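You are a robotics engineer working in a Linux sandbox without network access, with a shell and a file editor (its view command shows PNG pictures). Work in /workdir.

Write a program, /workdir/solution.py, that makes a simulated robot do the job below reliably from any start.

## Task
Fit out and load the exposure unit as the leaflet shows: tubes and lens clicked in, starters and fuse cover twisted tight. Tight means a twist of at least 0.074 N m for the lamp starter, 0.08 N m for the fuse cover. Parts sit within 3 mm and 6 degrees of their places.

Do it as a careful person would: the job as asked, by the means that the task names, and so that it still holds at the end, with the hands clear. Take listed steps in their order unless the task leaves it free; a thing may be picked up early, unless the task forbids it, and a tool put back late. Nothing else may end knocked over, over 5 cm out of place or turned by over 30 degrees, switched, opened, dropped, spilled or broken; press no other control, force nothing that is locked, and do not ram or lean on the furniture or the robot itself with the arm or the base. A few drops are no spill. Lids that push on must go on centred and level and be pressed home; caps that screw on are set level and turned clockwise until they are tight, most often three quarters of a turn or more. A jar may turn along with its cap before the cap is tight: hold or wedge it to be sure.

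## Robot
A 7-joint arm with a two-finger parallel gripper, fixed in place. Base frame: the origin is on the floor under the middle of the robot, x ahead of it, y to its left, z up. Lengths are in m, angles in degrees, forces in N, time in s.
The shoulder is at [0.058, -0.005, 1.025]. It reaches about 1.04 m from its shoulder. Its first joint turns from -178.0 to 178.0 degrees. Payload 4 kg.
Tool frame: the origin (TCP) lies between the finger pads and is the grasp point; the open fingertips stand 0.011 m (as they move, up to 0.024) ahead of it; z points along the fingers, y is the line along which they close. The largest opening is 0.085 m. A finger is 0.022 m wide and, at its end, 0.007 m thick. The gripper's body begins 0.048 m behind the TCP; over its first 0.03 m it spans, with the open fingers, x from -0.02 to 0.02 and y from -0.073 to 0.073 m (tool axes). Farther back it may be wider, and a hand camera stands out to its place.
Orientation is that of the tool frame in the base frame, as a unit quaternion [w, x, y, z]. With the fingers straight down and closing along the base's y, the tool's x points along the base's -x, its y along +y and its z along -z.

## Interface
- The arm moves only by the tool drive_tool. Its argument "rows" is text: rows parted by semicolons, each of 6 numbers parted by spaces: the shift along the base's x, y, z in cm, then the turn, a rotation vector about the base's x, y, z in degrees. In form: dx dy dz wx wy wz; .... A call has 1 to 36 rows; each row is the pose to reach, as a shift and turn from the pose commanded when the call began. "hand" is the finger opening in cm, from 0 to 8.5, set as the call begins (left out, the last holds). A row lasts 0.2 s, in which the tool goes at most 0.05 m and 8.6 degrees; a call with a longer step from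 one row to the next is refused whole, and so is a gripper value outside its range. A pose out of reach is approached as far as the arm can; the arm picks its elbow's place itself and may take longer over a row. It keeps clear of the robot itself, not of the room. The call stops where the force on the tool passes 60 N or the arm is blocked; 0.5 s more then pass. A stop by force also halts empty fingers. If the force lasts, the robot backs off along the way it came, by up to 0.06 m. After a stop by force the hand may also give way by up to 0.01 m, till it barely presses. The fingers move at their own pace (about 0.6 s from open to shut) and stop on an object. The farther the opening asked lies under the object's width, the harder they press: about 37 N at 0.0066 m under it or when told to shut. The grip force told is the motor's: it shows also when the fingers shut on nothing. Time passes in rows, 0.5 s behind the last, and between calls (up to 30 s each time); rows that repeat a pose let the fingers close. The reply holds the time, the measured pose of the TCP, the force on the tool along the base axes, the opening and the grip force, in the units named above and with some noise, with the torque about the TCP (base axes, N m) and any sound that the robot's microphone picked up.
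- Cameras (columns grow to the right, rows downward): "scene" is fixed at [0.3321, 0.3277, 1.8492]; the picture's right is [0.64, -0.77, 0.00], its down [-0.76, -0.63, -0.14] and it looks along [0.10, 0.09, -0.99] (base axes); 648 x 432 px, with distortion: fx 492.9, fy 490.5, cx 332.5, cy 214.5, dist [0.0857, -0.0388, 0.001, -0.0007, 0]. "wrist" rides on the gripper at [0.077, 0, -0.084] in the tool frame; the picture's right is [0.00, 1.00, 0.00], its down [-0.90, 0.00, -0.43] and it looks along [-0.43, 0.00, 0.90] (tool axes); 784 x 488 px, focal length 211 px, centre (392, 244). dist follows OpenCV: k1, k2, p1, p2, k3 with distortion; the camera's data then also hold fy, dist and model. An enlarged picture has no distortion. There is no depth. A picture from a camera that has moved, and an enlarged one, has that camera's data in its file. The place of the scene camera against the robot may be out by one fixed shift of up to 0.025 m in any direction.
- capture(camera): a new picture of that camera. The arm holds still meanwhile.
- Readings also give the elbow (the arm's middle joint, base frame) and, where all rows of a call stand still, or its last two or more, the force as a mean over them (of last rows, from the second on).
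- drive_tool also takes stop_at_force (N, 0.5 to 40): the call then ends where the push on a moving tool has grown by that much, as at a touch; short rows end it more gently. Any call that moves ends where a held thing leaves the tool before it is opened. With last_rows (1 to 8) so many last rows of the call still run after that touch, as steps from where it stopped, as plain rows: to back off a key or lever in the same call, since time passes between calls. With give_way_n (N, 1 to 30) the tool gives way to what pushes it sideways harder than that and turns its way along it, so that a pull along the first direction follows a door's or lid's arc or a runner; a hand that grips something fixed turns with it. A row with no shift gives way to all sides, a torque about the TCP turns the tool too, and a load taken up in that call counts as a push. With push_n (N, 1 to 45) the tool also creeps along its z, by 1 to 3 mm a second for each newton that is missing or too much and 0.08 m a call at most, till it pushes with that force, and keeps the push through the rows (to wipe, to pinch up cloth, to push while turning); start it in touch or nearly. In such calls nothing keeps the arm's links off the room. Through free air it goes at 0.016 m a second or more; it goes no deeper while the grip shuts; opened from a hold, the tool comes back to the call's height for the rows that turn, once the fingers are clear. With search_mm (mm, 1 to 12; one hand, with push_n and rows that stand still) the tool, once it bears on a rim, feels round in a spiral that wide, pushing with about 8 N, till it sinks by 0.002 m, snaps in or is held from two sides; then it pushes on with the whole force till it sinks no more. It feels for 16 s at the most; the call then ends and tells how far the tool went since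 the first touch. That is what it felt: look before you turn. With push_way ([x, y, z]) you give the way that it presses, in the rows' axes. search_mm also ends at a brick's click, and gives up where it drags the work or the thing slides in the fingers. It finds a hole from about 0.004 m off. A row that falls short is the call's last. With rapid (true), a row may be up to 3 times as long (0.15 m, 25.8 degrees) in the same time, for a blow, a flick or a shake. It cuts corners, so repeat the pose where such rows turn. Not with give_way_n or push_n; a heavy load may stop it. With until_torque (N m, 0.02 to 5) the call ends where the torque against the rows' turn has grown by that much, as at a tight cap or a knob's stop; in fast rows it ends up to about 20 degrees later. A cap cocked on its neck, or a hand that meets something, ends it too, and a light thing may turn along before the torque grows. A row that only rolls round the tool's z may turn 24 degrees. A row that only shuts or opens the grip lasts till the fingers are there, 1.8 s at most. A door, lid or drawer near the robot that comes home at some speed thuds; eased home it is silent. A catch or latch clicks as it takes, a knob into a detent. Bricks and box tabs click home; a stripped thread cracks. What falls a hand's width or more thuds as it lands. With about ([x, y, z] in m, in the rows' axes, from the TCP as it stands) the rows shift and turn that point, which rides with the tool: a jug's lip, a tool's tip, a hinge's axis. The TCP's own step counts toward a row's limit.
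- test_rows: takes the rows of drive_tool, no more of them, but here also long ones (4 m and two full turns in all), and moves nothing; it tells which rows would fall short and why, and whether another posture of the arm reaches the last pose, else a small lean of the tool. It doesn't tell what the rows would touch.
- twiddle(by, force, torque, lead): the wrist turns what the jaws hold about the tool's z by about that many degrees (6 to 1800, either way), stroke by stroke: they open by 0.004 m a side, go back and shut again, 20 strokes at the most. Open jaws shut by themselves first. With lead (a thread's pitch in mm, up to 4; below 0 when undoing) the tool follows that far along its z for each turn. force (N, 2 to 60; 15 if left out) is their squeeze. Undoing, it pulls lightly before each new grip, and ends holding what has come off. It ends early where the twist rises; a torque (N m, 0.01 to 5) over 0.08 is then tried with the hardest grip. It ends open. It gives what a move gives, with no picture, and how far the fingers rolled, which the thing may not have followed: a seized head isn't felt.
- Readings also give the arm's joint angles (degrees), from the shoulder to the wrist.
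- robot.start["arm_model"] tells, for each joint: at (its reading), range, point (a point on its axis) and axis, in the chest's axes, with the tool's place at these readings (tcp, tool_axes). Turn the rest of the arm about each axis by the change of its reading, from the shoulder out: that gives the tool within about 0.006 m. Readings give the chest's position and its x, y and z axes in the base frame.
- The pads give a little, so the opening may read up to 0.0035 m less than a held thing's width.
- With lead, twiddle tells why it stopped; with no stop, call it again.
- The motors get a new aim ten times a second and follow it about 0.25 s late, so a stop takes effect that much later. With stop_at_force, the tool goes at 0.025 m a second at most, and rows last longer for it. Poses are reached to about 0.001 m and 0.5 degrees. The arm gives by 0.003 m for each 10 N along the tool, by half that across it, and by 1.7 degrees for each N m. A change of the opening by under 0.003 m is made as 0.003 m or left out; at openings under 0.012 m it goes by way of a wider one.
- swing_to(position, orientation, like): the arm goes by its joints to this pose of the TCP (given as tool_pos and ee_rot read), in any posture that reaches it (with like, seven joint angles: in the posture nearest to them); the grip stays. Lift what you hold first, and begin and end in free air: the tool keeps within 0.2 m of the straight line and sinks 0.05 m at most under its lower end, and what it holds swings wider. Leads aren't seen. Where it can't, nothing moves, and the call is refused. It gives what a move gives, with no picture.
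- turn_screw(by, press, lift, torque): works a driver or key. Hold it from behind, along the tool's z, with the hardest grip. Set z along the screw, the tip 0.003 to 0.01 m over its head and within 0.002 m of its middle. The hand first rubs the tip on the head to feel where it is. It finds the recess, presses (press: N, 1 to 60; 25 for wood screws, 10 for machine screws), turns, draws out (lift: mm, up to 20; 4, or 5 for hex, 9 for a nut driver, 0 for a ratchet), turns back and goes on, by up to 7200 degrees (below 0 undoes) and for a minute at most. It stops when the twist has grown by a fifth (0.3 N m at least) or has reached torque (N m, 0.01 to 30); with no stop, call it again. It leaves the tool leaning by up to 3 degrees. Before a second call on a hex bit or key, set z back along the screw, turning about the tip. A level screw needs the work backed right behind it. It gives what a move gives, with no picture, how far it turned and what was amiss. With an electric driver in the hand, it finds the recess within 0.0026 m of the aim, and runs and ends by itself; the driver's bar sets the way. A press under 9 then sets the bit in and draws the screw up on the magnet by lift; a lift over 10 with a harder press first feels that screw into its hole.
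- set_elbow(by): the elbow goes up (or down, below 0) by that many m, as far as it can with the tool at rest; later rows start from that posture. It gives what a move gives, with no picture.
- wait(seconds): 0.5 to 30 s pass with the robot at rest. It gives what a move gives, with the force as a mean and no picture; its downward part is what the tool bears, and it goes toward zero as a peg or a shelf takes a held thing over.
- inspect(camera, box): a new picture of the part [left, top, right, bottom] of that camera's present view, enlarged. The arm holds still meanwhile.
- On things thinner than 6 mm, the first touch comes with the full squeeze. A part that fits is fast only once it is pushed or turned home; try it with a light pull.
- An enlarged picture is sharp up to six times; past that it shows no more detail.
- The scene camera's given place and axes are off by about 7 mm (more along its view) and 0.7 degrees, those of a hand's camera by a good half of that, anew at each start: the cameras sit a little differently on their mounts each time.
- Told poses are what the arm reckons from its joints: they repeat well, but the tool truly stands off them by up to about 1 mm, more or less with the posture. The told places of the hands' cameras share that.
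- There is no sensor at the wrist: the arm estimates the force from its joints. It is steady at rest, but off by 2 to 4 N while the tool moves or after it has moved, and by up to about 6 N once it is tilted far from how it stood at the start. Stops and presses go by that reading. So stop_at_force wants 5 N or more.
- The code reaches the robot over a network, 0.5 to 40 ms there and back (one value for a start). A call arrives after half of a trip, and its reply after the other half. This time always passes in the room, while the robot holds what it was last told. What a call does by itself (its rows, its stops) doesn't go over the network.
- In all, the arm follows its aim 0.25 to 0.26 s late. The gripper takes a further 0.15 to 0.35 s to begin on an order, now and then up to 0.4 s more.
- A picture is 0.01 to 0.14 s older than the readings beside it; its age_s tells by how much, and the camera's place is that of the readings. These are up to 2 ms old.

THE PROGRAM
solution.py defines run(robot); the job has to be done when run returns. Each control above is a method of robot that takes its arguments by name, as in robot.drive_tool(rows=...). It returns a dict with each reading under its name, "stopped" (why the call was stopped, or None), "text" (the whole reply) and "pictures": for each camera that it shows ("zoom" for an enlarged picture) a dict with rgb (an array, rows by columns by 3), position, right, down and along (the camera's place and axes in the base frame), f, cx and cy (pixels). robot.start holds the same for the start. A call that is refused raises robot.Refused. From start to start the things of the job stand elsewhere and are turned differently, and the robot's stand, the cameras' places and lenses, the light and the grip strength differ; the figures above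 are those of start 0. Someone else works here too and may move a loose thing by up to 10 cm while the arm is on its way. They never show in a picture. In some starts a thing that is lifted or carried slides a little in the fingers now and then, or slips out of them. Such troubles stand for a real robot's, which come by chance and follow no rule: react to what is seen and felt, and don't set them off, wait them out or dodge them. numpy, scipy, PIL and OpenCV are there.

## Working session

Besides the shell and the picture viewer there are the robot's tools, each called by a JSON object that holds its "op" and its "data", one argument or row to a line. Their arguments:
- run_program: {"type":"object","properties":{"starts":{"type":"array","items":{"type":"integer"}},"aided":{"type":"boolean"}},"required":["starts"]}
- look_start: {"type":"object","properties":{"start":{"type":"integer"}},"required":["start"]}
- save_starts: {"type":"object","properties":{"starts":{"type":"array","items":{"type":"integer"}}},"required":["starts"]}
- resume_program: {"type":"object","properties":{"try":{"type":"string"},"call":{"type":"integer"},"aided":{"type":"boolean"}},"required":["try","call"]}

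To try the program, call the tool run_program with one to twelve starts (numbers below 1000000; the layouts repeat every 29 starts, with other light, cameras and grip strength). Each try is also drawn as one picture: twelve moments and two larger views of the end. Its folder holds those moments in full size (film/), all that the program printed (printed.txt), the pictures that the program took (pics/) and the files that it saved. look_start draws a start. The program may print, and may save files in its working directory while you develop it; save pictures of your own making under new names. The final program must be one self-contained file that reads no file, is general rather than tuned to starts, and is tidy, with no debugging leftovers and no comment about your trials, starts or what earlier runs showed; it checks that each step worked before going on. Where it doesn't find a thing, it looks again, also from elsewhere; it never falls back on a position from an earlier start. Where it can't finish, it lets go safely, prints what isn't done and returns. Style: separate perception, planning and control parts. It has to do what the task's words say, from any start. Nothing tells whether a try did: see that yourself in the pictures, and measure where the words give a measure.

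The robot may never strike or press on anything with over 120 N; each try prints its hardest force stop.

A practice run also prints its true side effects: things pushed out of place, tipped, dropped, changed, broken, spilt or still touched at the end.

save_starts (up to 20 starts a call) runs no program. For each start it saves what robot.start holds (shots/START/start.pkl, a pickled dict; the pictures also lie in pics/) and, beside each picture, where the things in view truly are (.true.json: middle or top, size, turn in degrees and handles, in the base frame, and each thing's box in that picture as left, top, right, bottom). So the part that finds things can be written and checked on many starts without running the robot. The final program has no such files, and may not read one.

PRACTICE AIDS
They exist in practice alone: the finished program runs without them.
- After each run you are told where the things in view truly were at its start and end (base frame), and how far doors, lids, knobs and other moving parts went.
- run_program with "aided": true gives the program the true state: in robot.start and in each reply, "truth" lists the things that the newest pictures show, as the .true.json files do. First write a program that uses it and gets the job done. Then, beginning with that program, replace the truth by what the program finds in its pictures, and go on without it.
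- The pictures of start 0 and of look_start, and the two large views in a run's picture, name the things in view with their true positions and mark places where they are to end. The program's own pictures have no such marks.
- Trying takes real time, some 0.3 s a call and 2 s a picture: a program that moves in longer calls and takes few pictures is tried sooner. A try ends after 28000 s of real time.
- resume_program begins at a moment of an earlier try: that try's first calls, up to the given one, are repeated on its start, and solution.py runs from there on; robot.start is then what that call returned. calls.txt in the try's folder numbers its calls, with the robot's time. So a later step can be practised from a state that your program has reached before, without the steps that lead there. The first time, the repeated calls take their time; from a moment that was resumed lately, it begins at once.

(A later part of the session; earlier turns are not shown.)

```bash
cd /workdir; W=250 dev/L '018_start0' 478 575 | cut -c1-250 | grep -v " pic "
```

```text
#478 t799 [-191.7 -128.9 192.] F [0. 0.4 0.2] T [-0.14, -0.22, -0.07] w85.0 g0 [60 35 -14 86 18 35 -15]
#480 t801 [-124.1 -32.3 203.8] F [-1.4 2.2 1.6] T [-0.37, -0.35, -0.11] w85.0 g0 [53 56 -14 35 6 79 8]
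#482 t804 [-313.6 -104.3 200.6] F [-2.1 1.5 -0.3] T [-0.3, -0.43, -0.14] w85.0 g0 [78 53 -6 43 15 71 -16]
* examined <top [-254.6 11.6 16.2] ax 0.0/0.1 s0.90 err [-0.7 0.4 -0.6] true tilt 0 yaw 0> <top [-254.4 12. 16.2] ax 0.0/0.2 s0.88 err [-0.5 0.8 -0.6] true tilt 0 yaw 0> <top [-254.4 12. 16.2] ax 0.0/0.2 s0.90 err [-0.5 0.8 -0.6] true tilt 0 yaw 0>
* move glass top cost 2.4 tilt 7->7 goal [0. 0. 56.] seat grip [2.7 -90. 25.3] q7 69->92
#484 t809 [-244.7 -77.2 85.5] F [-1.3 0.5 0.6] T [-0.15, -0.18, 0.0] w37.8 g0 [61 69 -24 31 16 79 62]
* stand-off [-0.45 0.33 0.23 0.1 -0.16 -0.09] 0.78
#486 t810 [-247.2 -78.4 77.3] F [-1.3 1.5 1.5] T [-0.2, -0.18, 0.01] w37.8 g0 [61 69 -24 32 16 78 62]
#487 t813 [-251.1 -77.7 40.7] F [-0.9 0. 1.2] T [-0.13, -0.27, 0.07] w37.8 g0 [62 71 -24 33 16 74 62]
#488 t814 [-252.3 -77.5 41.] F [-0.7 -0.2 0.4] T [0.01, -0.26, 0.07] w14.0 g37 [62 71 -24 33 16 74 62]
#489 t819 [3. -89.8 127.5] F [-2.5 1.7 -3.] T [-0.44, -0.17, -0.07] w14.0 g37 [36 56 -26 54 14 74 79]
* in hand [-0.42 0.21 6.68 -0.21 -0.04 0.53] 0.73 <top [0.4 0.3 95.5] ax 0.2/-0.8 s1.00 err [-1.1 -0. -4.2] true tilt 2 yaw 0>
* unit [0.32 -0.79 -0.11] 0.96
* seat [0.37 -0.85 -0.]
#491 t820 [4.9 -90.1 134.1] F [-2.1 0.8 -3.4] T [-0.43, -0.09, -0.11] w14.0 g37 [35 55 -26 53 14 75 80]
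* in hand [0.22 0.19 0.45 0.12 -0.1 0.06] 0.75 <top [1.1 0.2 101.8] ax 0.4/-0.3 s1.00 err [-1.1 0.9 -4.] true tilt 3 yaw 0>
* unit [-0.09 -0.06 0.08] 0.98
* seat [-0.15 0. 0.]
#493 t822 [4.4 -90.3 108.8] F [-0.5 2.1 -2.] T [-0.56, 0.13, -0.05] w14.0 g37 [35 56 -26 55 15 71 80]
* in hand [-0.33 -0.13 1. 0.18 0.14 0.01] 0.76 <top [0.9 -0.2 75.3] ax 0.6/-0.3 s1.00 err [-1.2 0.4 -4.4] true tilt 3 yaw 0>
* seat [0.5 0.27 -0.]
#495 t824 [4.7 -88.8 99.8] F [0.2 2.3 -3.8] T [-0.57, 0.2, -0.12] w14.0 g37 [35 57 -26 56 15 70 80]
#496 t825 [4.5 -89.2 88.1] F [-3.4 1.9 -1.7] T [-0.43, -0.26, 0.1] w14.0 g37 [35 57 -26 58 15 67 80]
* felt -1.08 [0.36 0.26 -1.11 -0.12 -0.69 -0.]
#497 t826 [4.9 -89.1 87.3] F [-0.8 1.2 -0.6] T [-0.2, -0.08, -0.03] w23.8 g0 [35 58 -26 57 15 68 80]
#498 t828 [11.1 -88.5 132.1] F [-1.5 1.2 -0.6] T [-0.21, -0.29, -0.07] w23.8 g0 [35 55 -27 54 14 74 80]
* confirm <top [-0.3 0.6 56.6] ax 0.2/-0.2 s0.87 err [0.4 -0.2 -0.1] true tilt 0 yaw 0> 0.27
* SEAT coated screen 12
#500 t834 [283.1 -102.8 168.1] F [0.2 1.8 0.1] T [-0.46, -0.27, -0.09] w85.0 g0 [24 37 1 84 -4 32 3]
#502 t837 [364.5 -84. 186.4] F [-1.4 2.4 1.2] T [-0.45, -0.26, -0.29] w85.0 g0 [6 62 -12 30 -13 84 14]
#504 t839 [213. -26.6 180.1] F [-1.1 0.7 -0.1] T [-0.28, -0.45, -0.07] w85.0 g0 [36 56 3 39 5 75 -11]
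* examined <screen [334.9 31.2 13.] ax 0.0/0.2 s0.93 err [-0.1 -0.3 -0.7] true tilt 0 yaw 0> <screen [335.1 31.7 13.] ax 0.0/0.1 s0.86 err [0.1 0.2 -0.7] true tilt 0 yaw 0> <screen [335.1 31.7 13.] ax 0.0/0.1 s0.86 err [0.1 0.2 -0.7] true tilt 0 yaw 
* move coated screen cost 3.3 tilt 16->15 goal [0. -0. 64.] seat grip [-5.3 71. 29.] q7 19->98
#506 t843 [265. 14.3 84.4] F [-2.1 1. 1.6] T [-0.34, -0.44, -0.11] w42.1 g0 [25 65 -7 38 2 62 17]
* stand-off [-0.25 -0.22 -0.16 -0.02 0.1 0.17] 0.78
#508 t844 [264.8 16.5 77.9] F [-1.9 0.9 0.7] T [-0.22, -0.37, -0.19] w42.1 g0 [25 66 -7 38 2 62 17]
#509 t847 [264. 26.5 41.2] F [-1.9 2.4 0.3] T [-0.53, -0.38, -0.15] w42.1 g0 [26 70 -7 35 2 60 17]
#510 t848 [264.8 26.7 41.6] F [-1.9 2. -0.6] T [-0.46, -0.44, -0.24] w17.9 g37 [25 70 -7 35 2 60 17]
#511 t854 [4.7 -70.6 144.8] F [-1.4 1. -1.3] T [-0.17, -0.26, -0.12] w17.9 g37 [33 58 -27 46 7 78 85]
* in hand [0.36 0.16 -0.04 -0.56 0.09 -0.1] 0.71 <screen [0.6 0.5 116.] ax 0.5/-0.5 s1.00 err [-0.1 -0.2 -1.7] true tilt 0 yaw 89>
* unit [22.18 -18.4 -0.17] 0.81
* seat [22.19 -18.38 -0.]
#513 t856 [5. -70.4 120.6] F [-1.9 1.6 -2.1] T [-0.27, -0.19, 0.05] w17.9 g37 [31 61 -27 45 8 78 88]
* in hand [0.24 0.06 0.83 -0.44 -0.32 0.25] 0.80 <screen [0.2 0.5 90.5] ax 0.7/-0.5 s1.00 err [-0.8 0.3 -2.2] true tilt 1 yaw 90>
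* seat [21.95 -18.3 0.]
#515 t857 [5.3 -70.8 111.6] F [-0.8 0.9 -0.9] T [-0.22, -0.05, 0.07] w17.9 g37 [30 61 -27 46 8 77 88]
#516 t858 [6.3 -69.6 106.4] F [-2.7 1.3 0.7] T [-0.23, -0.46, -0.04] w17.9 g36 [31 62 -27 45 8 77 89] stopped in row 5: FORCE; the commanded pose now lies on the row's line, as far along as the tool got
#517 t860 [6.2 -70.3 103.8] F [-2. 2.1 -0.8] T [-0.19, -0.29, -0.03] w17.9 g37 [30 62 -27 46 8 76 89] stopped in row 4: FORCE; the commanded pose now lies on the row's line, as far along as the tool got
#518 t861 [6. -69.8 102.5] F [-1.9 2.2 -0.9] T [-0.24, -0.37, -0.07] w17.9 g37 [30 62 -27 45 8 77 89] stopped in row 4: FORCE; the commanded pose now lies on the row's line, as far along as the tool got
* felt 7.95 [1. 0.46 7.96 -0.11 0.23 -0.05]
* SETBACK the coated screen does not go in
#519 t864 [5.1 -69.8 132.2] F [-0.8 2. -2.1] T [-0.36, -0.03, -0.07] w17.9 g37 [31 61 -27 43 7 80 88]
#520 t867 [5.6 -70.1 100.9] F [-2.3 0.8 1.1] T [-0.12, -0.47, -0.01] w17.9 g37 [30 62 -27 46 8 76 89] stopped in row 13: FORCE; the commanded pose now lies on the row's line, as far along as the tool got
#521 t868 [5.5 -69.8 100.4] F [-1.9 0.6 2.1] T [-0.29, -0.39, -0.04] w17.9 g37 [30 62 -27 46 8 76 89] stopped in row 3: FORCE; the commanded pose now lies on the row's line, as far along as the tool got
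#522 t869 [5.5 -69.8 100.4] F [-1.8 1.2 1.] T [-0.18, -0.36, -0.06] w27.3 g0 [30 62 -27 46 8 76 89]
#523 t871 [18.3 -69.6 143.3] F [-2. 2.6 -1.3] T [-0.31, -0.34, -0.01] w27.3 g0 [30 61 -27 41 7 83 89]
#524 t876 [75.6 -245.7 196.1] F [-1.4 3.1 0.5] T [-0.59, -0.29, -0.13] w85.0 g0 [45 23 2 98 9 51 -4]
#526 t878 [-37.4 -246.2 196.] F [-0.2 0.1 2.2] T [0.02, -0.05, 0.03] w85.0 g0 [59 25 1 95 12 54 -20]
#528 t880 [-37. -94. 196.] F [-1.2 1. 0.3] T [-0.12, -0.25, -0.06] w85.0 g0 [55 44 0 60 10 69 -14]
#530 t882 [75.5 -93.9 195.9] F [-2.1 1.2 0.2] T [-0.24, -0.34, -0.03] w85.0 g0 [44 42 0 63 9 66 -3]
* survey 
 <screen [1.3 1.1 72.5] ax 6.1/0.1 s0.90 err [0.3 0.9 -0.3] true tilt 6 yaw 90>
 <pad [458.7 -157.2 37.] ax 0.0/24.5 s0.83 err [-0.4 0.2 -0.6] true tilt 0 yaw -156>
 <weight [-388.5 -183.1 8.] ax [0. -0. 1.] s0.96 err [0.1 0.1 -0.7] true tilt 0 yaw -105>
 <weight [-288.6 -144.1 8.] ax [0. -0. 1.] s0.94 err [-0.1 0.2 -0.7] true tilt 0 yaw 80>
#532 t885 [-6.1 -146.8 229.3] F [-1.2 1.5 1.1] T [-0.45, -0.31, -0.21] w85.0 g0 [34 25 -13 95 -5 35 5]
#534 t887 [92.6 -56.5 242.3] F [-1.5 1.2 0.4] T [-0.26, -0.32, -0.1] w85.0 g0 [32 50 -8 41 -4 82 10]
#536 t889 [-84.8 -64.5 242.2] F [-0.3 0.8 1.3] T [-0.25, -0.1, 0.02] w85.0 g0 [59 50 0 40 10 83 -13]
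* examined <screen [1.3 1.1 72.5] ax 6.1/0.1 s0.90 err [0.3 0.9 -0.3] true tilt 6 yaw 90> <screen [1.3 0.9 72.5] ax 5.7/0.1 s0.93 err [0.3 0.7 -0.2] true tilt 6 yaw 90>
* move coated screen cost 2.0 tilt 5->0 goal [0. 0. 64.] seat grip [0. 71. 26.9] q7 83->87
#538 t894 [-5.3 -70.4 144.1] F [0.4 1.3 1.9] T [-0.2, -0.05, -0.02] w42.1 g0 [45 58 -17 43 20 82 77]
* stand-off [-0.03 -0.12 0.08 -0.08 -0.18 -0.03] 0.79
#540 t895 [-3.9 -70.4 136.2] F [-0.5 1.5 1.9] T [-0.25, -0.07, -0.01] w42.1 g0 [45 58 -17 44 20 81 77]
#541 t898 [-1.2 -70.3 99.2] F [-0.4 0.6 -1.3] T [-0.23, -0.19, -0.01] w42.1 g0 [44 60 -17 47 21 76 76]
#542 t900 [-1.5 -70.5 99.1] F [-0.4 0.2 -1.2] T [-0.08, -0.15, -0.02] w17.9 g36 [44 60 -17 47 21 76 76]
#543 t902 [0.1 -71.3 143.5] F [-2.2 1.4 -2.1] T [-0.36, -0.4, 0.0] w17.9 g37 [41 58 -20 44 17 81 80]
* in hand [0.3 -0.15 -0.38 -0.33 0.04 -0.08] 0.77 <screen [0.1 -0.7 116.7] ax 0.3/0.0 s1.00 err [-0.2 -0.2 -1.1] true tilt 0 yaw 90>
* unit [14.13 -10.89 0.1] 0.38
* seat [15. -11.74 -0.]
#545 t904 [-4.1 -71.1 121.] F [-5.8 4.8 2.6] T [-0.15, -0.19, 0.1] w17.9 g37 [39 59 -20 46 17 78 82]
#546 t904 [-4.1 -71.2 120.9] F [-5.8 4.8 2.3] T [-0.11, -0.24, 0.06] w17.9 g37 [39 59 -20 46 17 78 82]
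#547 t905 [-4. -71.1 120.9] F [-6.1 4.4 3.1] T [-0.16, -0.28, 0.12] w17.9 g37 [39 59 -20 46 17 78 82]
#548 t907 [0.8 -71.4 289.4] F [-1.1 1.1 -1.] T [-0.3, -0.29, -0.04] w17.9 g37 [43 58 -19 15 17 107 86]
#549 t909 [1.5 -71.3 289.9] F [-0.9 1.5 -1.1] T [-0.36, -0.11, -0.03] w17.9 g37 [45 56 -3 18 2 105 89]
#550 t912 [0.6 -69.9 121.] F [-1.9 1.6 3.] T [-0.34, -0.46, 0.04] w17.9 g36 [46 57 0 46 1 77 89]
#551 t913 [0.6 -69.9 121.1] F [-1.8 1.5 2.9] T [-0.34, -0.45, 0.04] w17.9 g37 [46 57 0 46 1 77 89]
#552 t913 [0.7 -69.9 121.] F [-1.7 1.7 2.8] T [-0.34, -0.45, 0.05] w17.9 g37 [46 57 0 46 1 77 89]
* in hand [-0.67 -0.08 0.91 0.09 -7.96 0.29] 0.74 <screen [1.8 0.8 93.8] ax 8.7/-0.2 s1.00 err [0.1 0. -1.] true tilt 9 yaw 90>
* seat [13.65 -11.1 0.]
#554 t915 [2.9 -70.5 144.7] F [-2.2 2.3 -2.3] T [-0.34, -0.36, 0.03] w17.9 g36 [40 57 -4 43 -4 81 93]
* in hand [-0.43 0.06 0.49 -0.4 -0.36 0.21] 0.80 <screen [0.2 0.2 116.9] ax 0.8/-0.3 s1.00 err [-0.1 -0.5 -1.8] true tilt 1 yaw 90>
* unit [5.78 -6.22 -0.04] 0.87
* seat [6.49 -6.25 -0.]
#556 t917 [2.6 -70.2 122.6] F [-2.6 4. 3.4] T [-0.57, -0.33, 0.06] w17.9 g37 [39 58 -5 45 -4 78 94]
#557 t918 [2.6 -70.2 122.6] F [-2.7 3.9 3.4] T [-0.55, -0.37, 0.06] w17.9 g37 [39 58 -5 45 -4 78 94]
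#558 t919 [2.6 -70.1 122.6] F [-2.5 3.9 3.4] T [-0.56, -0.34, 0.07] w17.9 g37 [39 58 -5 45 -4 78 94]
* in hand [-0.88 0.28 0.75 0.08 -7.98 0.03] 0.75 <screen [-0.2 0.9 94.1] ax 8.5/0.3 s1.00 err [0.2 0.6 -2.7] true tilt 8 yaw 90>
* seat [6.18 -5.85 -0.]
#560 t921 [6.2 -70. 145.7] F [-0.7 1.5 -1.7] T [-0.26, -0.04, 0.01] w17.9 g36 [34 59 -9 41 -8 83 98]
* in hand [-0. -0.38 -0.42 0. 0.04 0.01] 0.79 <screen [-0.5 0.5 117.9] ax 0.1/0.2 s1.00 err [-0.1 0.1 -1.9] true tilt 1 yaw 90>
* unit [0.18 0.18 0.01] 0.85
* seat [0.26 0.03 -0.]
#562 t922 [5.8 -69.8 121.9] F [-2.2 2.1 4.7] T [-0.39, -0.49, -0.02] w17.9 g37 [34 59 -9 44 -8 79 98]
#563 t923 [5.9 -69.9 121.9] F [-2.4 2.2 5.1] T [-0.41, -0.52, -0.01] w17.9 g37 [34 59 -9 44 -8 79 98]
#564 t924 [5.9 -69.9 121.9] F [-2.3 2.1 4.9] T [-0.4, -0.51, 0.0] w17.9 g37 [34 59 -9 44 -8 79 98]
* in hand [-0.43 0.14 -0.99 0.07 -7.96 -0.11] 0.71 <screen [-0.2 0.8 95.2] ax 8.3/0.4 s1.00 err [-0.4 0. -1.5] true tilt 8 yaw 90>
* seat [-0.17 0.43 0.]
* SETBACK the coated screen has slid in the fingers
#566 t927 [6.3 -70.5 150.3] F [-1.2 0.3 -1.] T [0.03, -0.13, -0.04] w17.9 g37 [34 58 -9 41 -8 83 97]
#567 t933 [-311.5 -23.2 68.8] F [0.4 2.8 0.2] T [-0.52, 0.1, -0.09] w17.9 g37 [81 62 23 53 -13 45 -21]
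#568 t936 [-312.3 -22.1 44.4] F [-0.2 2.1 1.3] T [-0.41, -0.05, -0.19] w17.9 g37 [82 65 25 52 -15 44 -21] stopped in row 12: FORCE; the commanded pose now lies on the row's line, as far along as the tool got
#569 t937 [-312.3 -22.5 43.6] F [-0.2 1.7 2.1] T [-0.39, -0.08, -0.11] w17.9 g37 [82 64 24 53 -16 44 -21] stopped in row 4: FORCE; the commanded pose now lies on the row's line, as far along as the tool got
#570 t938 [-312.3 -22.4 43.6] F [0. 1.9 2.2] T [-0.44, -0.04, -0.1] w27.3 g0 [82 64 24 53 -16 44 -21]
#571 t940 [-311.3 -41.2 84.9] F [0. 1.8 0.] T [-0.35, -0.28, -0.07] w27.3 g0 [84 59 25 58 -14 45 -21]
#572 t943 [-37. -245.8 195.9] F [-2.5 2.1 1.2] T [-0.47, -0.46, 0.02] w85.0 g0 [75 26 28 97 -3 52 -4]
#574 t945 [75.7 -245.5 196.] F [-1.6 3.1 0.1] T [-0.54, -0.21, -0.05] w85.0 g0 [61 25 29 98 -6 50 13]
```

View /workdir/runs/018_start0/film.png

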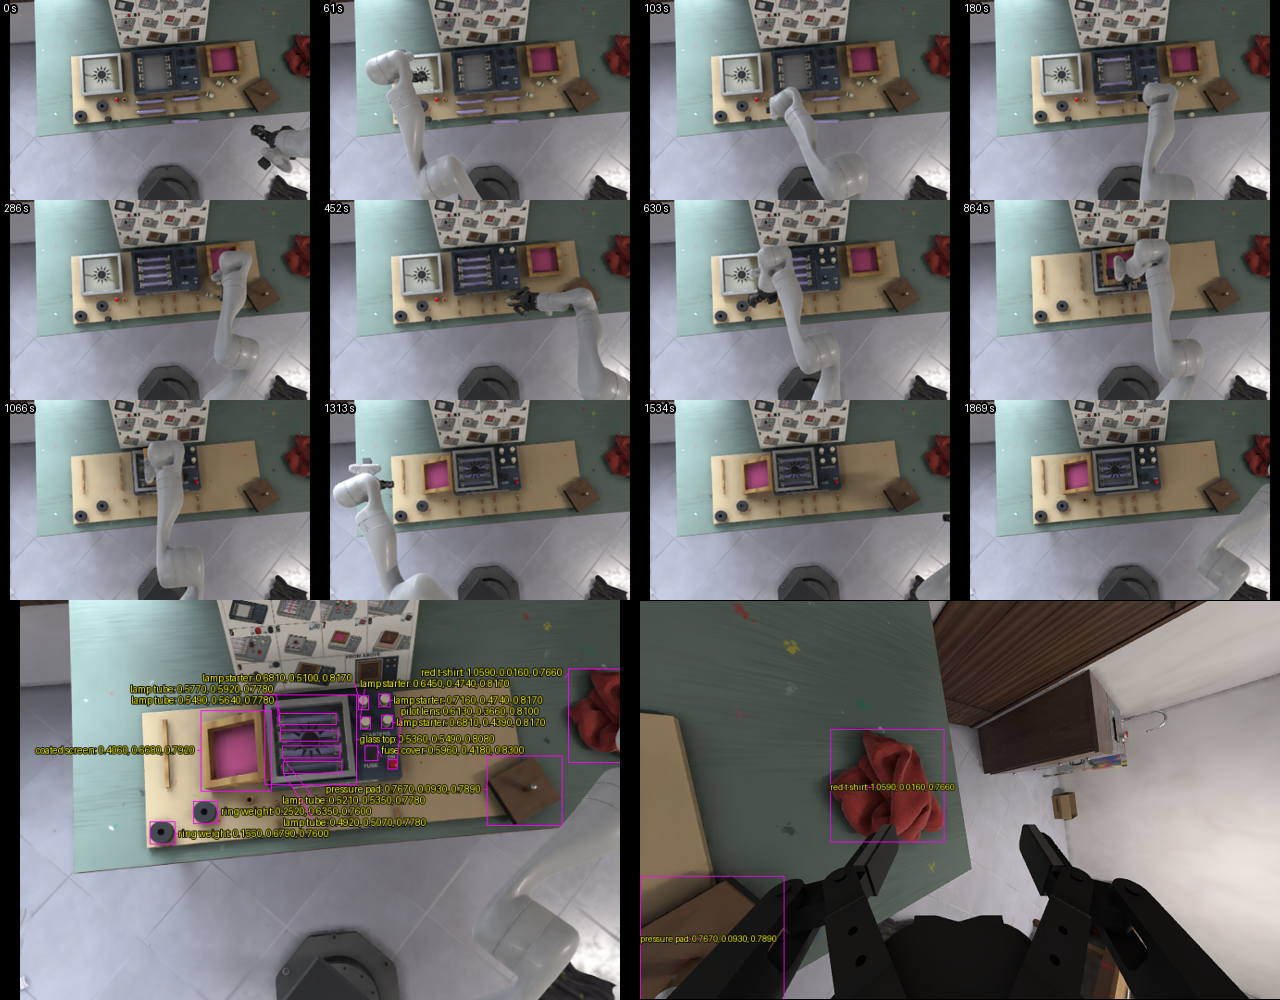

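```bash
cd /workdir; grep -nE "passed|blocked|60 N|thud|crack" runs/018_start*/log.txt | cut -c1-260 | sed -E 's/ +/ /g'; N=1 W=170 dev/L '018_start0' 575 725 | grep -vE "examined|<(pad|weight)"
```

```text
runs/018_start0/log.txt:561: #398 t659 [186.3 -76.2 74.7] F [-1.2 1.4 0.4] T [-0.26, -0.24, -0.14] w20.7 g36 [ 22 56 -20 61 14 58 36] stopped in row 2: the force on the tool passed its limit at 60 N (the readings are from after the stop); the comm
runs/018_start0/log.txt:566: #403 t664 [186.6 -76.4 75.3] F [-2.6 1.9 1.8] T [-0.48, -0.28, -0.07] w20.7 g37 [ 22 56 -21 61 14 58 36] stopped in row 2: the force on the tool passed its limit at 60 N (the readings are from after the stop); the comm
runs/018_start0/log.txt:567: #404 t666 [186.5 -76. 74.8] F [-3.7 -0.1 3.9] T [-0.36, -0.29, -0.19] w20.7 g37 [ 22 56 -21 61 13 58 36] stopped in row 5: the force on the tool passed its limit at 60 N (the readings are from after the stop); the comm
runs/018_start0/log.txt:598: #431 t699 [184.8 -75. 73.7] F [-0.8 1.9 -0.2] T [-0.41, -0.06, 0.06] w20.7 g37 [ 35 59 4 51 -3 69 -50] heard: snap stopped in row 2: the force on the tool passed its limit at 60 N (the readings are from after the stop
#579 * survey 
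#579 <screen [-241.7 -13.1 17.5] ax 0.1/0.1 s0.93 err [0.4 1.1 -3.3] true tilt 5 yaw 0>
#585 * move coated screen cost 2.5 tilt 2->7 goal [-0. 0. 64.] seat grip [-2.7 71. 28.2] q7 71->96
#587 * stand-off [-0.25 -0.75 -0.24 0.06 -0.02 -0.07] 0.83
#592 * in hand [0.09 0.15 -0.49 -0.58 0.09 -0.] 0.79 <screen [0.7 -0.7 117.1] ax 0.5/-0.2 s1.00 err [0.4 -0. -0.7] true tilt 0 yaw 0>
#592 * unit [6.13 -5.87 -0.01] 0.92
#592 * seat [6.17 -5.89 -0.]
#596 * in hand [-1.58 -0.11 1.96 -0.28 -11.61 0.4] 0.72 <screen [0.9 -0.3 92.2] ax 11.8/-0.4 s1.00 err [-0.1 -0.2 -2.6] true tilt 11 yaw 0>
#596 * seat [5.91 -6.23 0.]
#598 * in hand [0.59 -0.01 -0.41 0.43 0.22 -0.11] 0.80 <screen [0.2 -0.7 117.] ax 0.6/0.1 s1.00 err [0.7 0.8 -1.8] true tilt 1 yaw -90>
#598 * unit [-23.3 15.31 0.2] 0.43
#598 * seat [-23.09 15.59 -0.]
#600 * in hand [-0.7 0.28 -2.07 -1.29 -0.66 -0.43] 0.83 <screen [1. -1.6 93.] ax 1.3/-0.2 s1.00 err [0.3 0.6 -1.8] true tilt 1 yaw -90>
#600 * seat [-22.75 15.91 -0.]
#603 * felt 1.45 [0.58 0.53 1.47 -0.1 -0.15 -0.01]
#606 * confirm <screen [-1.2 1.3 64.2] ax 0.1/-0.3 s0.45 err [-1.2 1.4 -9.6] true tilt 6 yaw -91> 0.67
#620 * move coated screen cost 2.0 tilt 6->0 goal [0. 0. 64.] seat grip [0. 71. 26.9] q7 82->88
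#622 * stand-off [0.07 -0.37 0.16 -0.18 -0.09 -0.07] 0.79
#627 * in hand [0.25 -0.13 -0.3 -0.55 0.12 0.06] 0.76 <screen [0.2 -1.1 115.5] ax 0.3/-0.4 s1.00 err [0.2 0.4 -0.3] true tilt 0 yaw -90>
#627 * unit [2.04 -0.83 0.03] 0.60
#627 * seat [2.05 -0.83 -0.]
#630 * in hand [-0.35 -0.21 0.1 -0.03 -0.13 0.] 0.80 <screen [1. -1.4 89.9] ax 0.8/-0.4 s1.00 err [0.2 -0.4 -0.9] true tilt 1 yaw -90>
#630 * seat [2.58 -1.42 -0.]
#633 * felt 12.54 [-0.12 0.36 12.54 -0.49 0.08 -0.43]
#633 * SETBACK the coated screen does not go in
#646 * survey 
#646 <screen [0.7 0.6 73.] ax 6.3/-0.4 s0.91 err [-0.1 0.2 -0.8] true tilt 6 yaw -90>
#653 * move coated screen cost 2.0 tilt 6->0 goal [-0. 0. 64.] seat grip [0. 71. 26.9] q7 83->88
#655 * stand-off [0.03 -0.22 0.25 -0.04 -0.19 -0.04] 0.80
#660 * in hand [-0.54 0.1 0.18 -0.22 -0.37 0.38] 0.82 <screen [0.8 -1. 116.7] ax 0.1/-0.2 s1.00 err [0. -0.1 -1.1] true tilt 0 yaw -90>
#660 * unit [16.17 -8.83 -0.16] 0.38
#660 * seat [16.87 -9.51 -0.]
#664 * in hand [-0.69 -0.51 -0.12 0.34 -9.48 -0.24] 0.76 <screen [0.6 -0.5 95.] ax 9.3/0.8 s1.00 err [0.5 -0. -0.8] true tilt 9 yaw -89>
#664 * seat [15.62 -9.49 0.]
#664 * SETBACK the coated screen has slid in the fingers
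#680 * survey 
#680 <screen [-240.7 -14.9 20.9] ax 0.4/0.2 s0.92 err [0.9 -0.3 0.1] true tilt 5 yaw -90>
#686 * move coated screen cost 2.4 tilt 2->7 goal [0. -0. 64.] seat grip [-2.7 71. 28.2] q7 71->96
#688 * stand-off [0.21 -0.55 -0.18 -0.09 -0.12 -0.08] 0.80
#693 * in hand [-0.02 -0.13 -0.26 -0.66 0.06 0.12] 0.78 <screen [0.7 0.2 117.4] ax 0.6/-0.3 s1.00 err [-0.1 0. -1.4] true tilt 0 yaw -90>
#693 * unit [5.94 -6.56 -0.04] 0.87
#693 * seat [6.14 -6.77 -0.]
#700 * in hand [-1.04 0.16 -0.57 0.34 -11.74 0.05] 0.76 <screen [0.8 -0.3 93.1] ax 12.0/0.4 s1.00 err [0.4 0.5 -0.7] true tilt 12 yaw -90>
#700 * seat [5.91 -6.38 0.]
#700 * SETBACK the coated screen has slid in the fingers
#716 * survey 
#716 <screen [-241.6 -12.9 38.6] ax 0.5/-0.0 s0.88 err [-1.7 0.7 -2.2] true tilt 21 yaw -90>
#722 * SETBACK the coated screen is not where it was seen
```

```bash
cd /workdir; for s in 0 5 11 12; do echo == $s; N=1 W=120 dev/L "018_start$s" | grep -E "turned|felt|searched|rolling|clearing" | sed -E 's/(felt [-0-9.]+).*/\1/; s/ \* / /' | tr '\n' ';'; echo; done
```

```text
== 0
#60 felt 0.38;#86 felt -0.60;#111 felt 0.08;#139 felt 0.20;#206 felt 1.97;#209 turned 65 65 20 [-0.12] -0.05;#217 turned 150 85 85 [0.05 0.28 0.17 0.15] 0.18;#238 felt 1.30;#243 turned 90 90 25 [0.37] 0.45;#251 turned 150 70 70 [0.22 0.43 0.36 0.13] 0.31;#292 felt 1.69;#300 turned 115 115 30 [0.18 0.26 0.51 0.28] 0.34;#341 felt 2.06;#349 turned 125 125 40 [0.17 0.22 0.49 0.36] 0.21;#369 felt -2.66;#389 felt 1.24;#453 felt 4.09;#459 turned 280 280 85 [0.12] 0.01;#466 turned 560 280 280 [0.08] 0.06;#474 turned 780 230 230 [0.41 0.56 0.4 0.25] 0.41;#496 felt -1.08;#518 felt 7.95;#603 felt 1.45;#633 felt 12.54;
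== 5
#62 felt -0.03;#90 felt -0.71;#117 felt -0.39;#131 rolling [-12.26 -13.18 0.] [-19.08 -20.5 0.];#142 rolling [-6.14 -6.58 0.] [-12.28 -13.16 0.];#166 felt -0.46;#235 felt 1.77;#243 turned 115 115 35 [0.17 0.17 0.4 0.17] 0.41;#284 felt 1.62;#292 turned 125 125 40 [0.41 0.29 0.27 0.3] 0.42;#332 felt 1.71;#340 turned 150 160 15 [0.3 0.2 0.35 0.35] 0.33;#349 rolling [-9.68 -8.67 0.] [-19.37 -17.35 0.];#411 felt 6.69;#413 searched 1.77;#419 turned 150 170 40 [0.46 0.33 0.29 0.43] 0.31;#439 felt -2.52;#459 felt 0.73;#485 felt 4.11;#491 turned 295 295 50 [0.06] 0.01;#498 turned 590 295 295 [0.11] -0.03;#506 turned 780 200 200 [0.55 0.59 0.39 0.25] 0.34;#527 felt 2.04;#555 felt 0.93;#576 felt 0.61;#597 felt 1.90;#619 felt 2.18;#646 felt 0.95;
== 11
#60 felt -0.83;#85 felt -0.02;#106 felt 0.23;#122 rolling None False;#132 rolling [-12.82 -12.63 0.] [-19.95 -19.65 0.];#143 rolling [-6.41 -6.31 0.] [-12.83 -12.63 0.];#165 felt -0.52;#188 felt 2.23;#194 turned 150 190 65 [0.37 0.49 0.48 0.26] 0.42;#255 felt 2.19;#261 turned 150 160 130 [0.44 0.53 0.42 0.32] 0.42;#320 felt -0.26;#325 turned 90 90 30 [-0.18] 0.05;#333 turned 150 70 70 [0.26 -0.14 0.34 0.32] 0.33;#374 felt 2.24;#380 turned 150 165 130 [0.34 0.37 0.53 0.34] 0.47;#401 felt -2.16;#423 felt 2.38;#477 felt 8.09;#479 searched 2.19;#482 turned 95 95 20 [0.26] -0.03;#487 turned 210 115 115 [0.26] 0.00;#492 turned 325 115 115 [0.24] 0.10;#497 turned 440 115 115 [0.16] -0.03;#502 turned 555 115 115 [0.23] -0.01;#507 turned 670 115 115 [0.1] -0.01;#515 turned 780 115 115 [0.77 0.6 0.45 0.55] 0.48;#538 felt 5.64;#570 felt 1.93;#591 felt 0.26;#612 felt 4.12;#644 felt 1.71;#672 felt 2.73;#694 felt 1.71;#721 felt 2.27;
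== 12
#59 felt -0.72;#86 felt -0.72;#107 felt -0.48;#131 felt -1.05;#175 felt -2.06;#181 turned 120 120 15 [-0.06 0.22 0.31 0.28] 0.14;#240 felt 1.07;#248 turned 130 130 45 [0.41 0.38 0.44 0.55] 0.29;#268 felt 1.62;#276 turned 150 160 20 [0.41 0.34 0.55 0.55] 0.23;#296 felt 1.61;#302 turned 150 175 40 [0.51 0.27 0.48 0.53] 0.26;#322 felt -2.03;#343 felt 1.68;#370 felt 9.08;#372 searched 3.86;#378 turned 295 295 90 [0.22] 0.08;#385 turned 590 295 295 [0.08] -0.02;#393 turned 780 200 200 [0.68 0.52 0.33 0.33] 0.29;#413 felt 0.46;#434 felt 0.30;#454 felt 1.09;#476 felt 2.35;#504 felt 1.95;
```

```bash
cd /workdir; W=200 dev/L '018_start0' 380 436 | grep -v " pic " | sed -E 's/ T \[[^]]*\]//; s/the force on the tool passed its limit at.*/60N/' ; echo; for s in 0 5 11 12; do grep -B1 snap runs/018_start$s/log.txt | grep -v '^--' | sed -E 's/ +/ /g; s/ T \[.*\] (heard: [a-z, ]*)?.*/ \1/' | paste - - ; done
```

```text
* stand-off [0.09 -0.15 0.06 0.05 0.01 -0.33] 0.96
#381 t637 [-183.3 -122.4 66.] F [-0.6 2.9 0.] w29.6 g0 [55 55 -21 66 17 55 18]
#382 t640 [-188.3 -118.2 29.1] F [-1.5 0.5 0.] w29.6 g0 [56 59 -20 65 17 52 17]
#383 t641 [-188.3 -118.2 29.] F [-1.5 0.7 0.] w20.3 g37 [56 59 -20 65 17 52 17]
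#384 t646 [185.7 -76.2 125.2] F [-1.1 1.7 0.4] w20.3 g37 [23 54 -20 56 12 66 36]
* in hand [0.48 -0.21 0.34 0.05 -3.23 0.03] 0.96 <lens [184.4 -74.1 106.] ax [-0.03 0.05 1.] s1.00 err [0.4 -0.1 -0.8] true tilt 0 yaw -161>
* unit [0.36 -0.04 0.08] 0.75
* seat [0.57 0.05 -0.01]
#386 t648 [186.5 -77.9 100.] F [-2.3 2.4 0.4] w20.3 g37 [20 54 -22 62 12 58 37]
* in hand [-0.12 0.1 -0.08 -0.03 3.02 -0.01] 1.00 <lens [184.7 -75. 81.] ax [0.02 -0.04 1.] s1.00 err [0.4 0.2 -0.7] true tilt 3 yaw -161>
* seat [0.82 0.25 -0.]
#388 t649 [186.5 -76.5 90.] F [-1.3 1.4 1.7] w20.3 g37 [22 56 -21 59 13 61 36]
#389 t651 [186.6 -76.9 78.4] F [-2.2 1. 5.6] w20.3 g36 [22 56 -20 60 14 60 36]
* felt 1.24 [0.16 -0.21 1.24 -0.02 -0.17 -0.06]
#390 t652 [186.7 -76.8 78.4] F [-3.6 -0.2 10.1] w20.3 g37 [22 56 -20 60 14 60 36]
#391 t652 [186.8 -76.7 78.4] F [-4.6 -0.9 12.7] w20.3 g37 [22 56 -20 60 14 60 36]
#392 t653 [186.7 -76.8 78.3] F [-4. -0.7 15.] w20.3 g37 [22 56 -20 60 14 59 36]
#393 t654 [186.7 -77. 78.3] F [-3.8 -0.6 18.2] w20.3 g37 [22 56 -20 61 14 59 36]
#394 t655 [186.7 -77. 78.1] F [-3.2 -0.1 20.] w20.3 g36 [22 56 -20 61 14 58 36]
#395 t656 [186.5 -76.7 76.9] F [-4.1 -0.3 22.5] w20.3 g37 [22 56 -20 61 14 58 36]
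#396 t657 [186.5 -76.6 75.5] F [-3.3 0.2 23.] w20.7 g36 [22 56 -20 62 14 58 35]
#397 t658 [186.5 -76.5 74.6] F [-4.2 -0.2 29.2] w20.7 g37 [22 56 -20 61 14 58 36]
#398 t659 [186.3 -76.2 74.7] F [-1.2 1.4 0.4] w20.7 g36 [22 56 -20 61 14 58 36] stopped in row 2: 60N
#399 t660 [186.3 -76.1 74.6] F [-3.5 -0.5 5.6] w20.7 g37 [22 56 -21 61 14 58 36]
#400 t661 [186.3 -76.2 74.6] F [-4.6 0.4 8.2] w20.7 g37 [22 56 -20 61 14 58 36]
#401 t662 [186.3 -76.3 74.7] F [-5.4 -0.4 10.6] w20.7 g38 [22 56 -21 62 14 58 36]
#402 t663 [186.4 -76.2 75.] F [-3.9 -0.1 7.2] w20.7 g36 [22 56 -21 62 14 57 36]
#403 t664 [186.6 -76.4 75.3] F [-2.6 1.9 1.8] w20.7 g37 [22 56 -21 61 14 58 36] stopped in row 2: 60N
#404 t666 [186.5 -76. 74.8] F [-3.7 -0.1 3.9] w20.7 g37 [22 56 -21 61 13 58 36] stopped in row 5: 60N
#405 t666 [186.5 -76.3 74.8] F [-1.5 0.8 -0.3] w20.7 g37 [21 56 -21 61 13 58 36]
#406 t668 [186.6 -76.2 75.8] F [-1.6 1.1 -0.6] w30.0 g0 [21 56 -21 61 13 58 36]
#407 t670 [189.9 -81.7 120.2] F [-0.3 1.1 0.4] w30.0 g0 [21 53 -22 60 13 63 37]
* confirm <lens [186.1 -74.9 58.3] ax [0. -0.01 1.] s1.00 err [1.1 -0.4 -1.5] true tilt 0 yaw -171> 0.43
#409 t674 [184.2 -193.7 129.8] F [-0.4 1. 1.1] w85.0 g0 [46 31 9 104 22 28 -23]
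#411 t676 [233.2 -133.4 161.] F [-1.4 1.1 -0.7] w85.0 g0 [23 59 -8 36 1 96 5]
#413 t678 [125.4 -107.3 157.5] F [-1.7 0. 1.3] w85.0 g0 [42 57 -2 42 10 90 -10]
* examined <lens [186.1 -74.9 58.3] ax [0. -0.01 1.] s0.79 err [1.1 -0.4 -1.5] true tilt 0 yaw -171> <lens [185.7 -74.6 59.9] ax [-0. -0.01 1.] s0.93 err [0.7 -0.2 0.2] true tilt 0 yaw -171> <lens [18
* move pilot lens cost 1.6 tilt 0->0 goal [185. -75. 58.] seat grip [0. 0. 17.8] q7 -40->-48
#415 t682 [186.3 -74.6 123.4] F [-2.3 1.4 1.3] w45.2 g0 [35 57 4 45 -3 77 -48]
* stand-off [-0.04 0.25 0.08 -0.13 -0.07 -2.71] 1.00
#417 t683 [184.9 -75.1 115.1] F [-2. 1. 1.1] w45.2 g0 [35 57 4 47 -3 76 -50]
#418 t686 [185.4 -75. 78.] F [-0.4 2.9 0.2] w45.2 g0 [35 59 4 49 -4 71 -50]
#419 t688 [185.4 -75.1 77.8] F [-0.4 2.6 0.4] w20.7 g37 [35 59 4 49 -4 71 -50]
#420 t689 [185.4 -74.8 77.8] F [-0.6 2.4 3.2] w20.7 g37 [35 59 4 49 -4 71 -50]
#421 t690 [185.4 -74.6 77.8] F [-2.1 1.6 5.7] w20.7 g36 [35 59 4 49 -4 71 -50]
#422 t691 [185.3 -74.6 77.7] F [-1.9 1.7 9.1] w20.7 g37 [35 59 4 50 -4 71 -50]
#423 t692 [185.2 -74.5 77.7] F [-2.8 1.2 11.9] w20.7 g36 [35 59 4 50 -4 71 -50]
#424 t693 [185.1 -74.6 77.6] F [-3. 0.9 15.2] w20.7 g37 [35 59 4 50 -4 70 -50]
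#425 t694 [185.2 -74.6 77.6] F [-2.6 1.1 16.7] w20.7 g37 [35 59 4 50 -4 70 -50]
#426 t694 [185.1 -74.6 77.3] F [-2.5 1.3 20.1] w20.7 g37 [35 59 4 51 -4 69 -50]
#427 t695 [185.1 -74.5 76.9] F [-1.5 2. 21.6] w20.7 g37 [35 58 4 51 -4 69 -50]
#428 t696 [185.1 -74.6 75.1] F [-2.3 1.5 23.7] w20.7 g37 [35 59 4 52 -4 68 -50]
#429 t697 [185.3 -74.8 74.3] F [-0.7 1.3 24.5] w20.7 g37 [35 58 4 52 -3 68 -50]
#430 t698 [185.3 -74.4 73.5] F [-2. 1.5 27.] w20.7 g37 [35 59 4 52 -4 68 -50]
#431 t699 [184.8 -75. 73.7] F [-0.8 1.9 -0.2] w20.7 g37 [35 59 4 51 -3 69 -50] heard: snap stopped in row 2: 60N
#432 t700 [184.9 -74.9 73.6] F [-1.1 1.9 -0.2] w20.7 g37 [35 59 4 51 -3 69 -50]
#433 t701 [185.2 -74.8 73.6] F [-0.2 2.2 -0.8] w30.0 g0 [35 59 4 51 -3 69 -50]
#434 t703 [185.1 -75.1 118.8] F [-1.7 0.7 -0.3] w30.0 g0 [35 57 4 48 -3 75 -50]
* confirm <lens [185. -74.7 58.3] ax [-0.01 -0. 1.] s1.00 err [-0. -0.3 -0.4] true tilt 0 yaw -175> 0.15
* SEAT fuse cover 10
#436 t708 [-159.7 -310.5 128.3] F [-0.3 0.2 1.2] w85.0 g0 [71 25 -10 112 27 31 -28]

 #64 t116 [ 0.5 53. 45.2] F [-4.5 -1.6 13.3] 	 #65 t117 [ 0.3 52.9 45.1] F [-4.3 -0.7 15.1] heard: snap
 #89 t159 [ -0. -57.5 45.2] F [-1.8 -0.6 13.8] 	 #90 t160 [ -0. -57.5 45.2] F [-3.2 -2.1 17.7] heard: snap
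 #117 t204 [ 0.5 15.2 46.1] F [-3.3 -2.3 20.9] 	 #118 t205 [ 0.5 15.2 46. ] F [-2.8 -2.1 22.5] heard: snap
 #144 t245 [ -0. -21.7 46. ] F [-4.3 -2.7 19.2] 	 #145 t246 [ -0.1 -21.8 46. ] F [-3.9 -2. 21. ] heard: snap
 #430 t698 [185.3 -74.4 73.5] F [-2. 1.5 27. ] 	 #431 t699 [184.8 -75. 73.7] F [-0.8 1.9 -0.2] heard: snap stopped in row 
 #67 t122 [-0.8 55.5 44.4] F [-2.4 -4.3 16.5] 	 #68 t122 [-0.8 55.5 44.3] F [-4.1 -5.9 20.1] heard: snap
 #95 t163 [ 0.8 -57.7 44.9] F [-2.1 -2.9 18.8] 	 #96 t164 [ 0.8 -57.7 44.9] F [-1.5 -3. 22.8] heard: snap
 #120 t201 [ 0.4 17.7 45.8] F [-2.4 -3.3 11.7] 	 #121 t202 [ 0.4 17.7 45.8] F [-2.9 -4.6 14.3] heard: snap
 #170 t285 [ 0.6 -19.4 45.3] F [-3.8 -3.3 14.8] 	 #171 t286 [ 0.6 -19.5 45.3] F [-2.6 -0.7 17.4] heard: snap
 #462 t772 [185.9 -75. 76.3] F [-1.6 -2.5 12.9] 	 #463 t773 [185.7 -75.6 75.5] F [-0.8 -3.2 15.5] heard: snap
 #62 t115 [22.8 55.8 44.6] F [-2.1 0.4 8. ] 	 #63 t116 [23.2 55.4 44.6] F [-3.7 0.5 11.2] heard: snap
 #84 t151 [ 1.2 -55.7 66.9] F [-1.9 2.7 1.1] 	 #85 t153 [ 0.3 -55. 45. ] F [-1.1 2. 4.9] heard: snap
 #111 t192 [24.5 18.1 45.6] F [-3. -0.4 22.1] 	 #112 t193 [24.5 18.1 45.6] F [-3. 0.2 24.9] heard: snap
* [29] felt -0.52 [ 0.81 -0.05 -0.53 0.37 0.24 -0.37]	 #166 t286 [ -0.3 -19.8 45.3] F [-2.5 0.2 6.8] heard: snap
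 #426 t704 [185.9 -75.1 77.6] F [-0.5 -0.1 12.3] 	 #427 t704 [185.6 -75.3 76.9] F [-3. 0.2 17.9] heard: snap
 #64 t113 [-0.8 55.6 44.1] F [-0.5 2.4 16. ] 	 #65 t114 [-0.8 55.6 44.1] F [-1.6 4.1 20.1] heard: snap
 #85 t144 [ -0.3 -55.6 67.3] F [-1.3 0.7 0.1] 	 #86 t146 [ -0. -55.5 44.8] F [-1.8 1.3 1.7] heard: snap
 #109 t181 [ 0.9 17.9 45.3] F [-0.1 1.6 8.4] 	 #110 t182 [ 0.9 17.9 45.3] F [-0.9 3.8 13.2] heard: snap
 #133 t216 [ -0.2 -19.5 44.7] F [-0.8 3.1 9.2] 	 #134 t218 [ -0.1 -19.6 44.7] F [-1.7 4.2 12.5] heard: snap
 #346 t562 [185.2 -74.6 77. ] F [-1.4 3.4 10.2] 	 #347 t563 [185. -75.4 76. ] F [-1. 4.2 12.7] heard: snap
```

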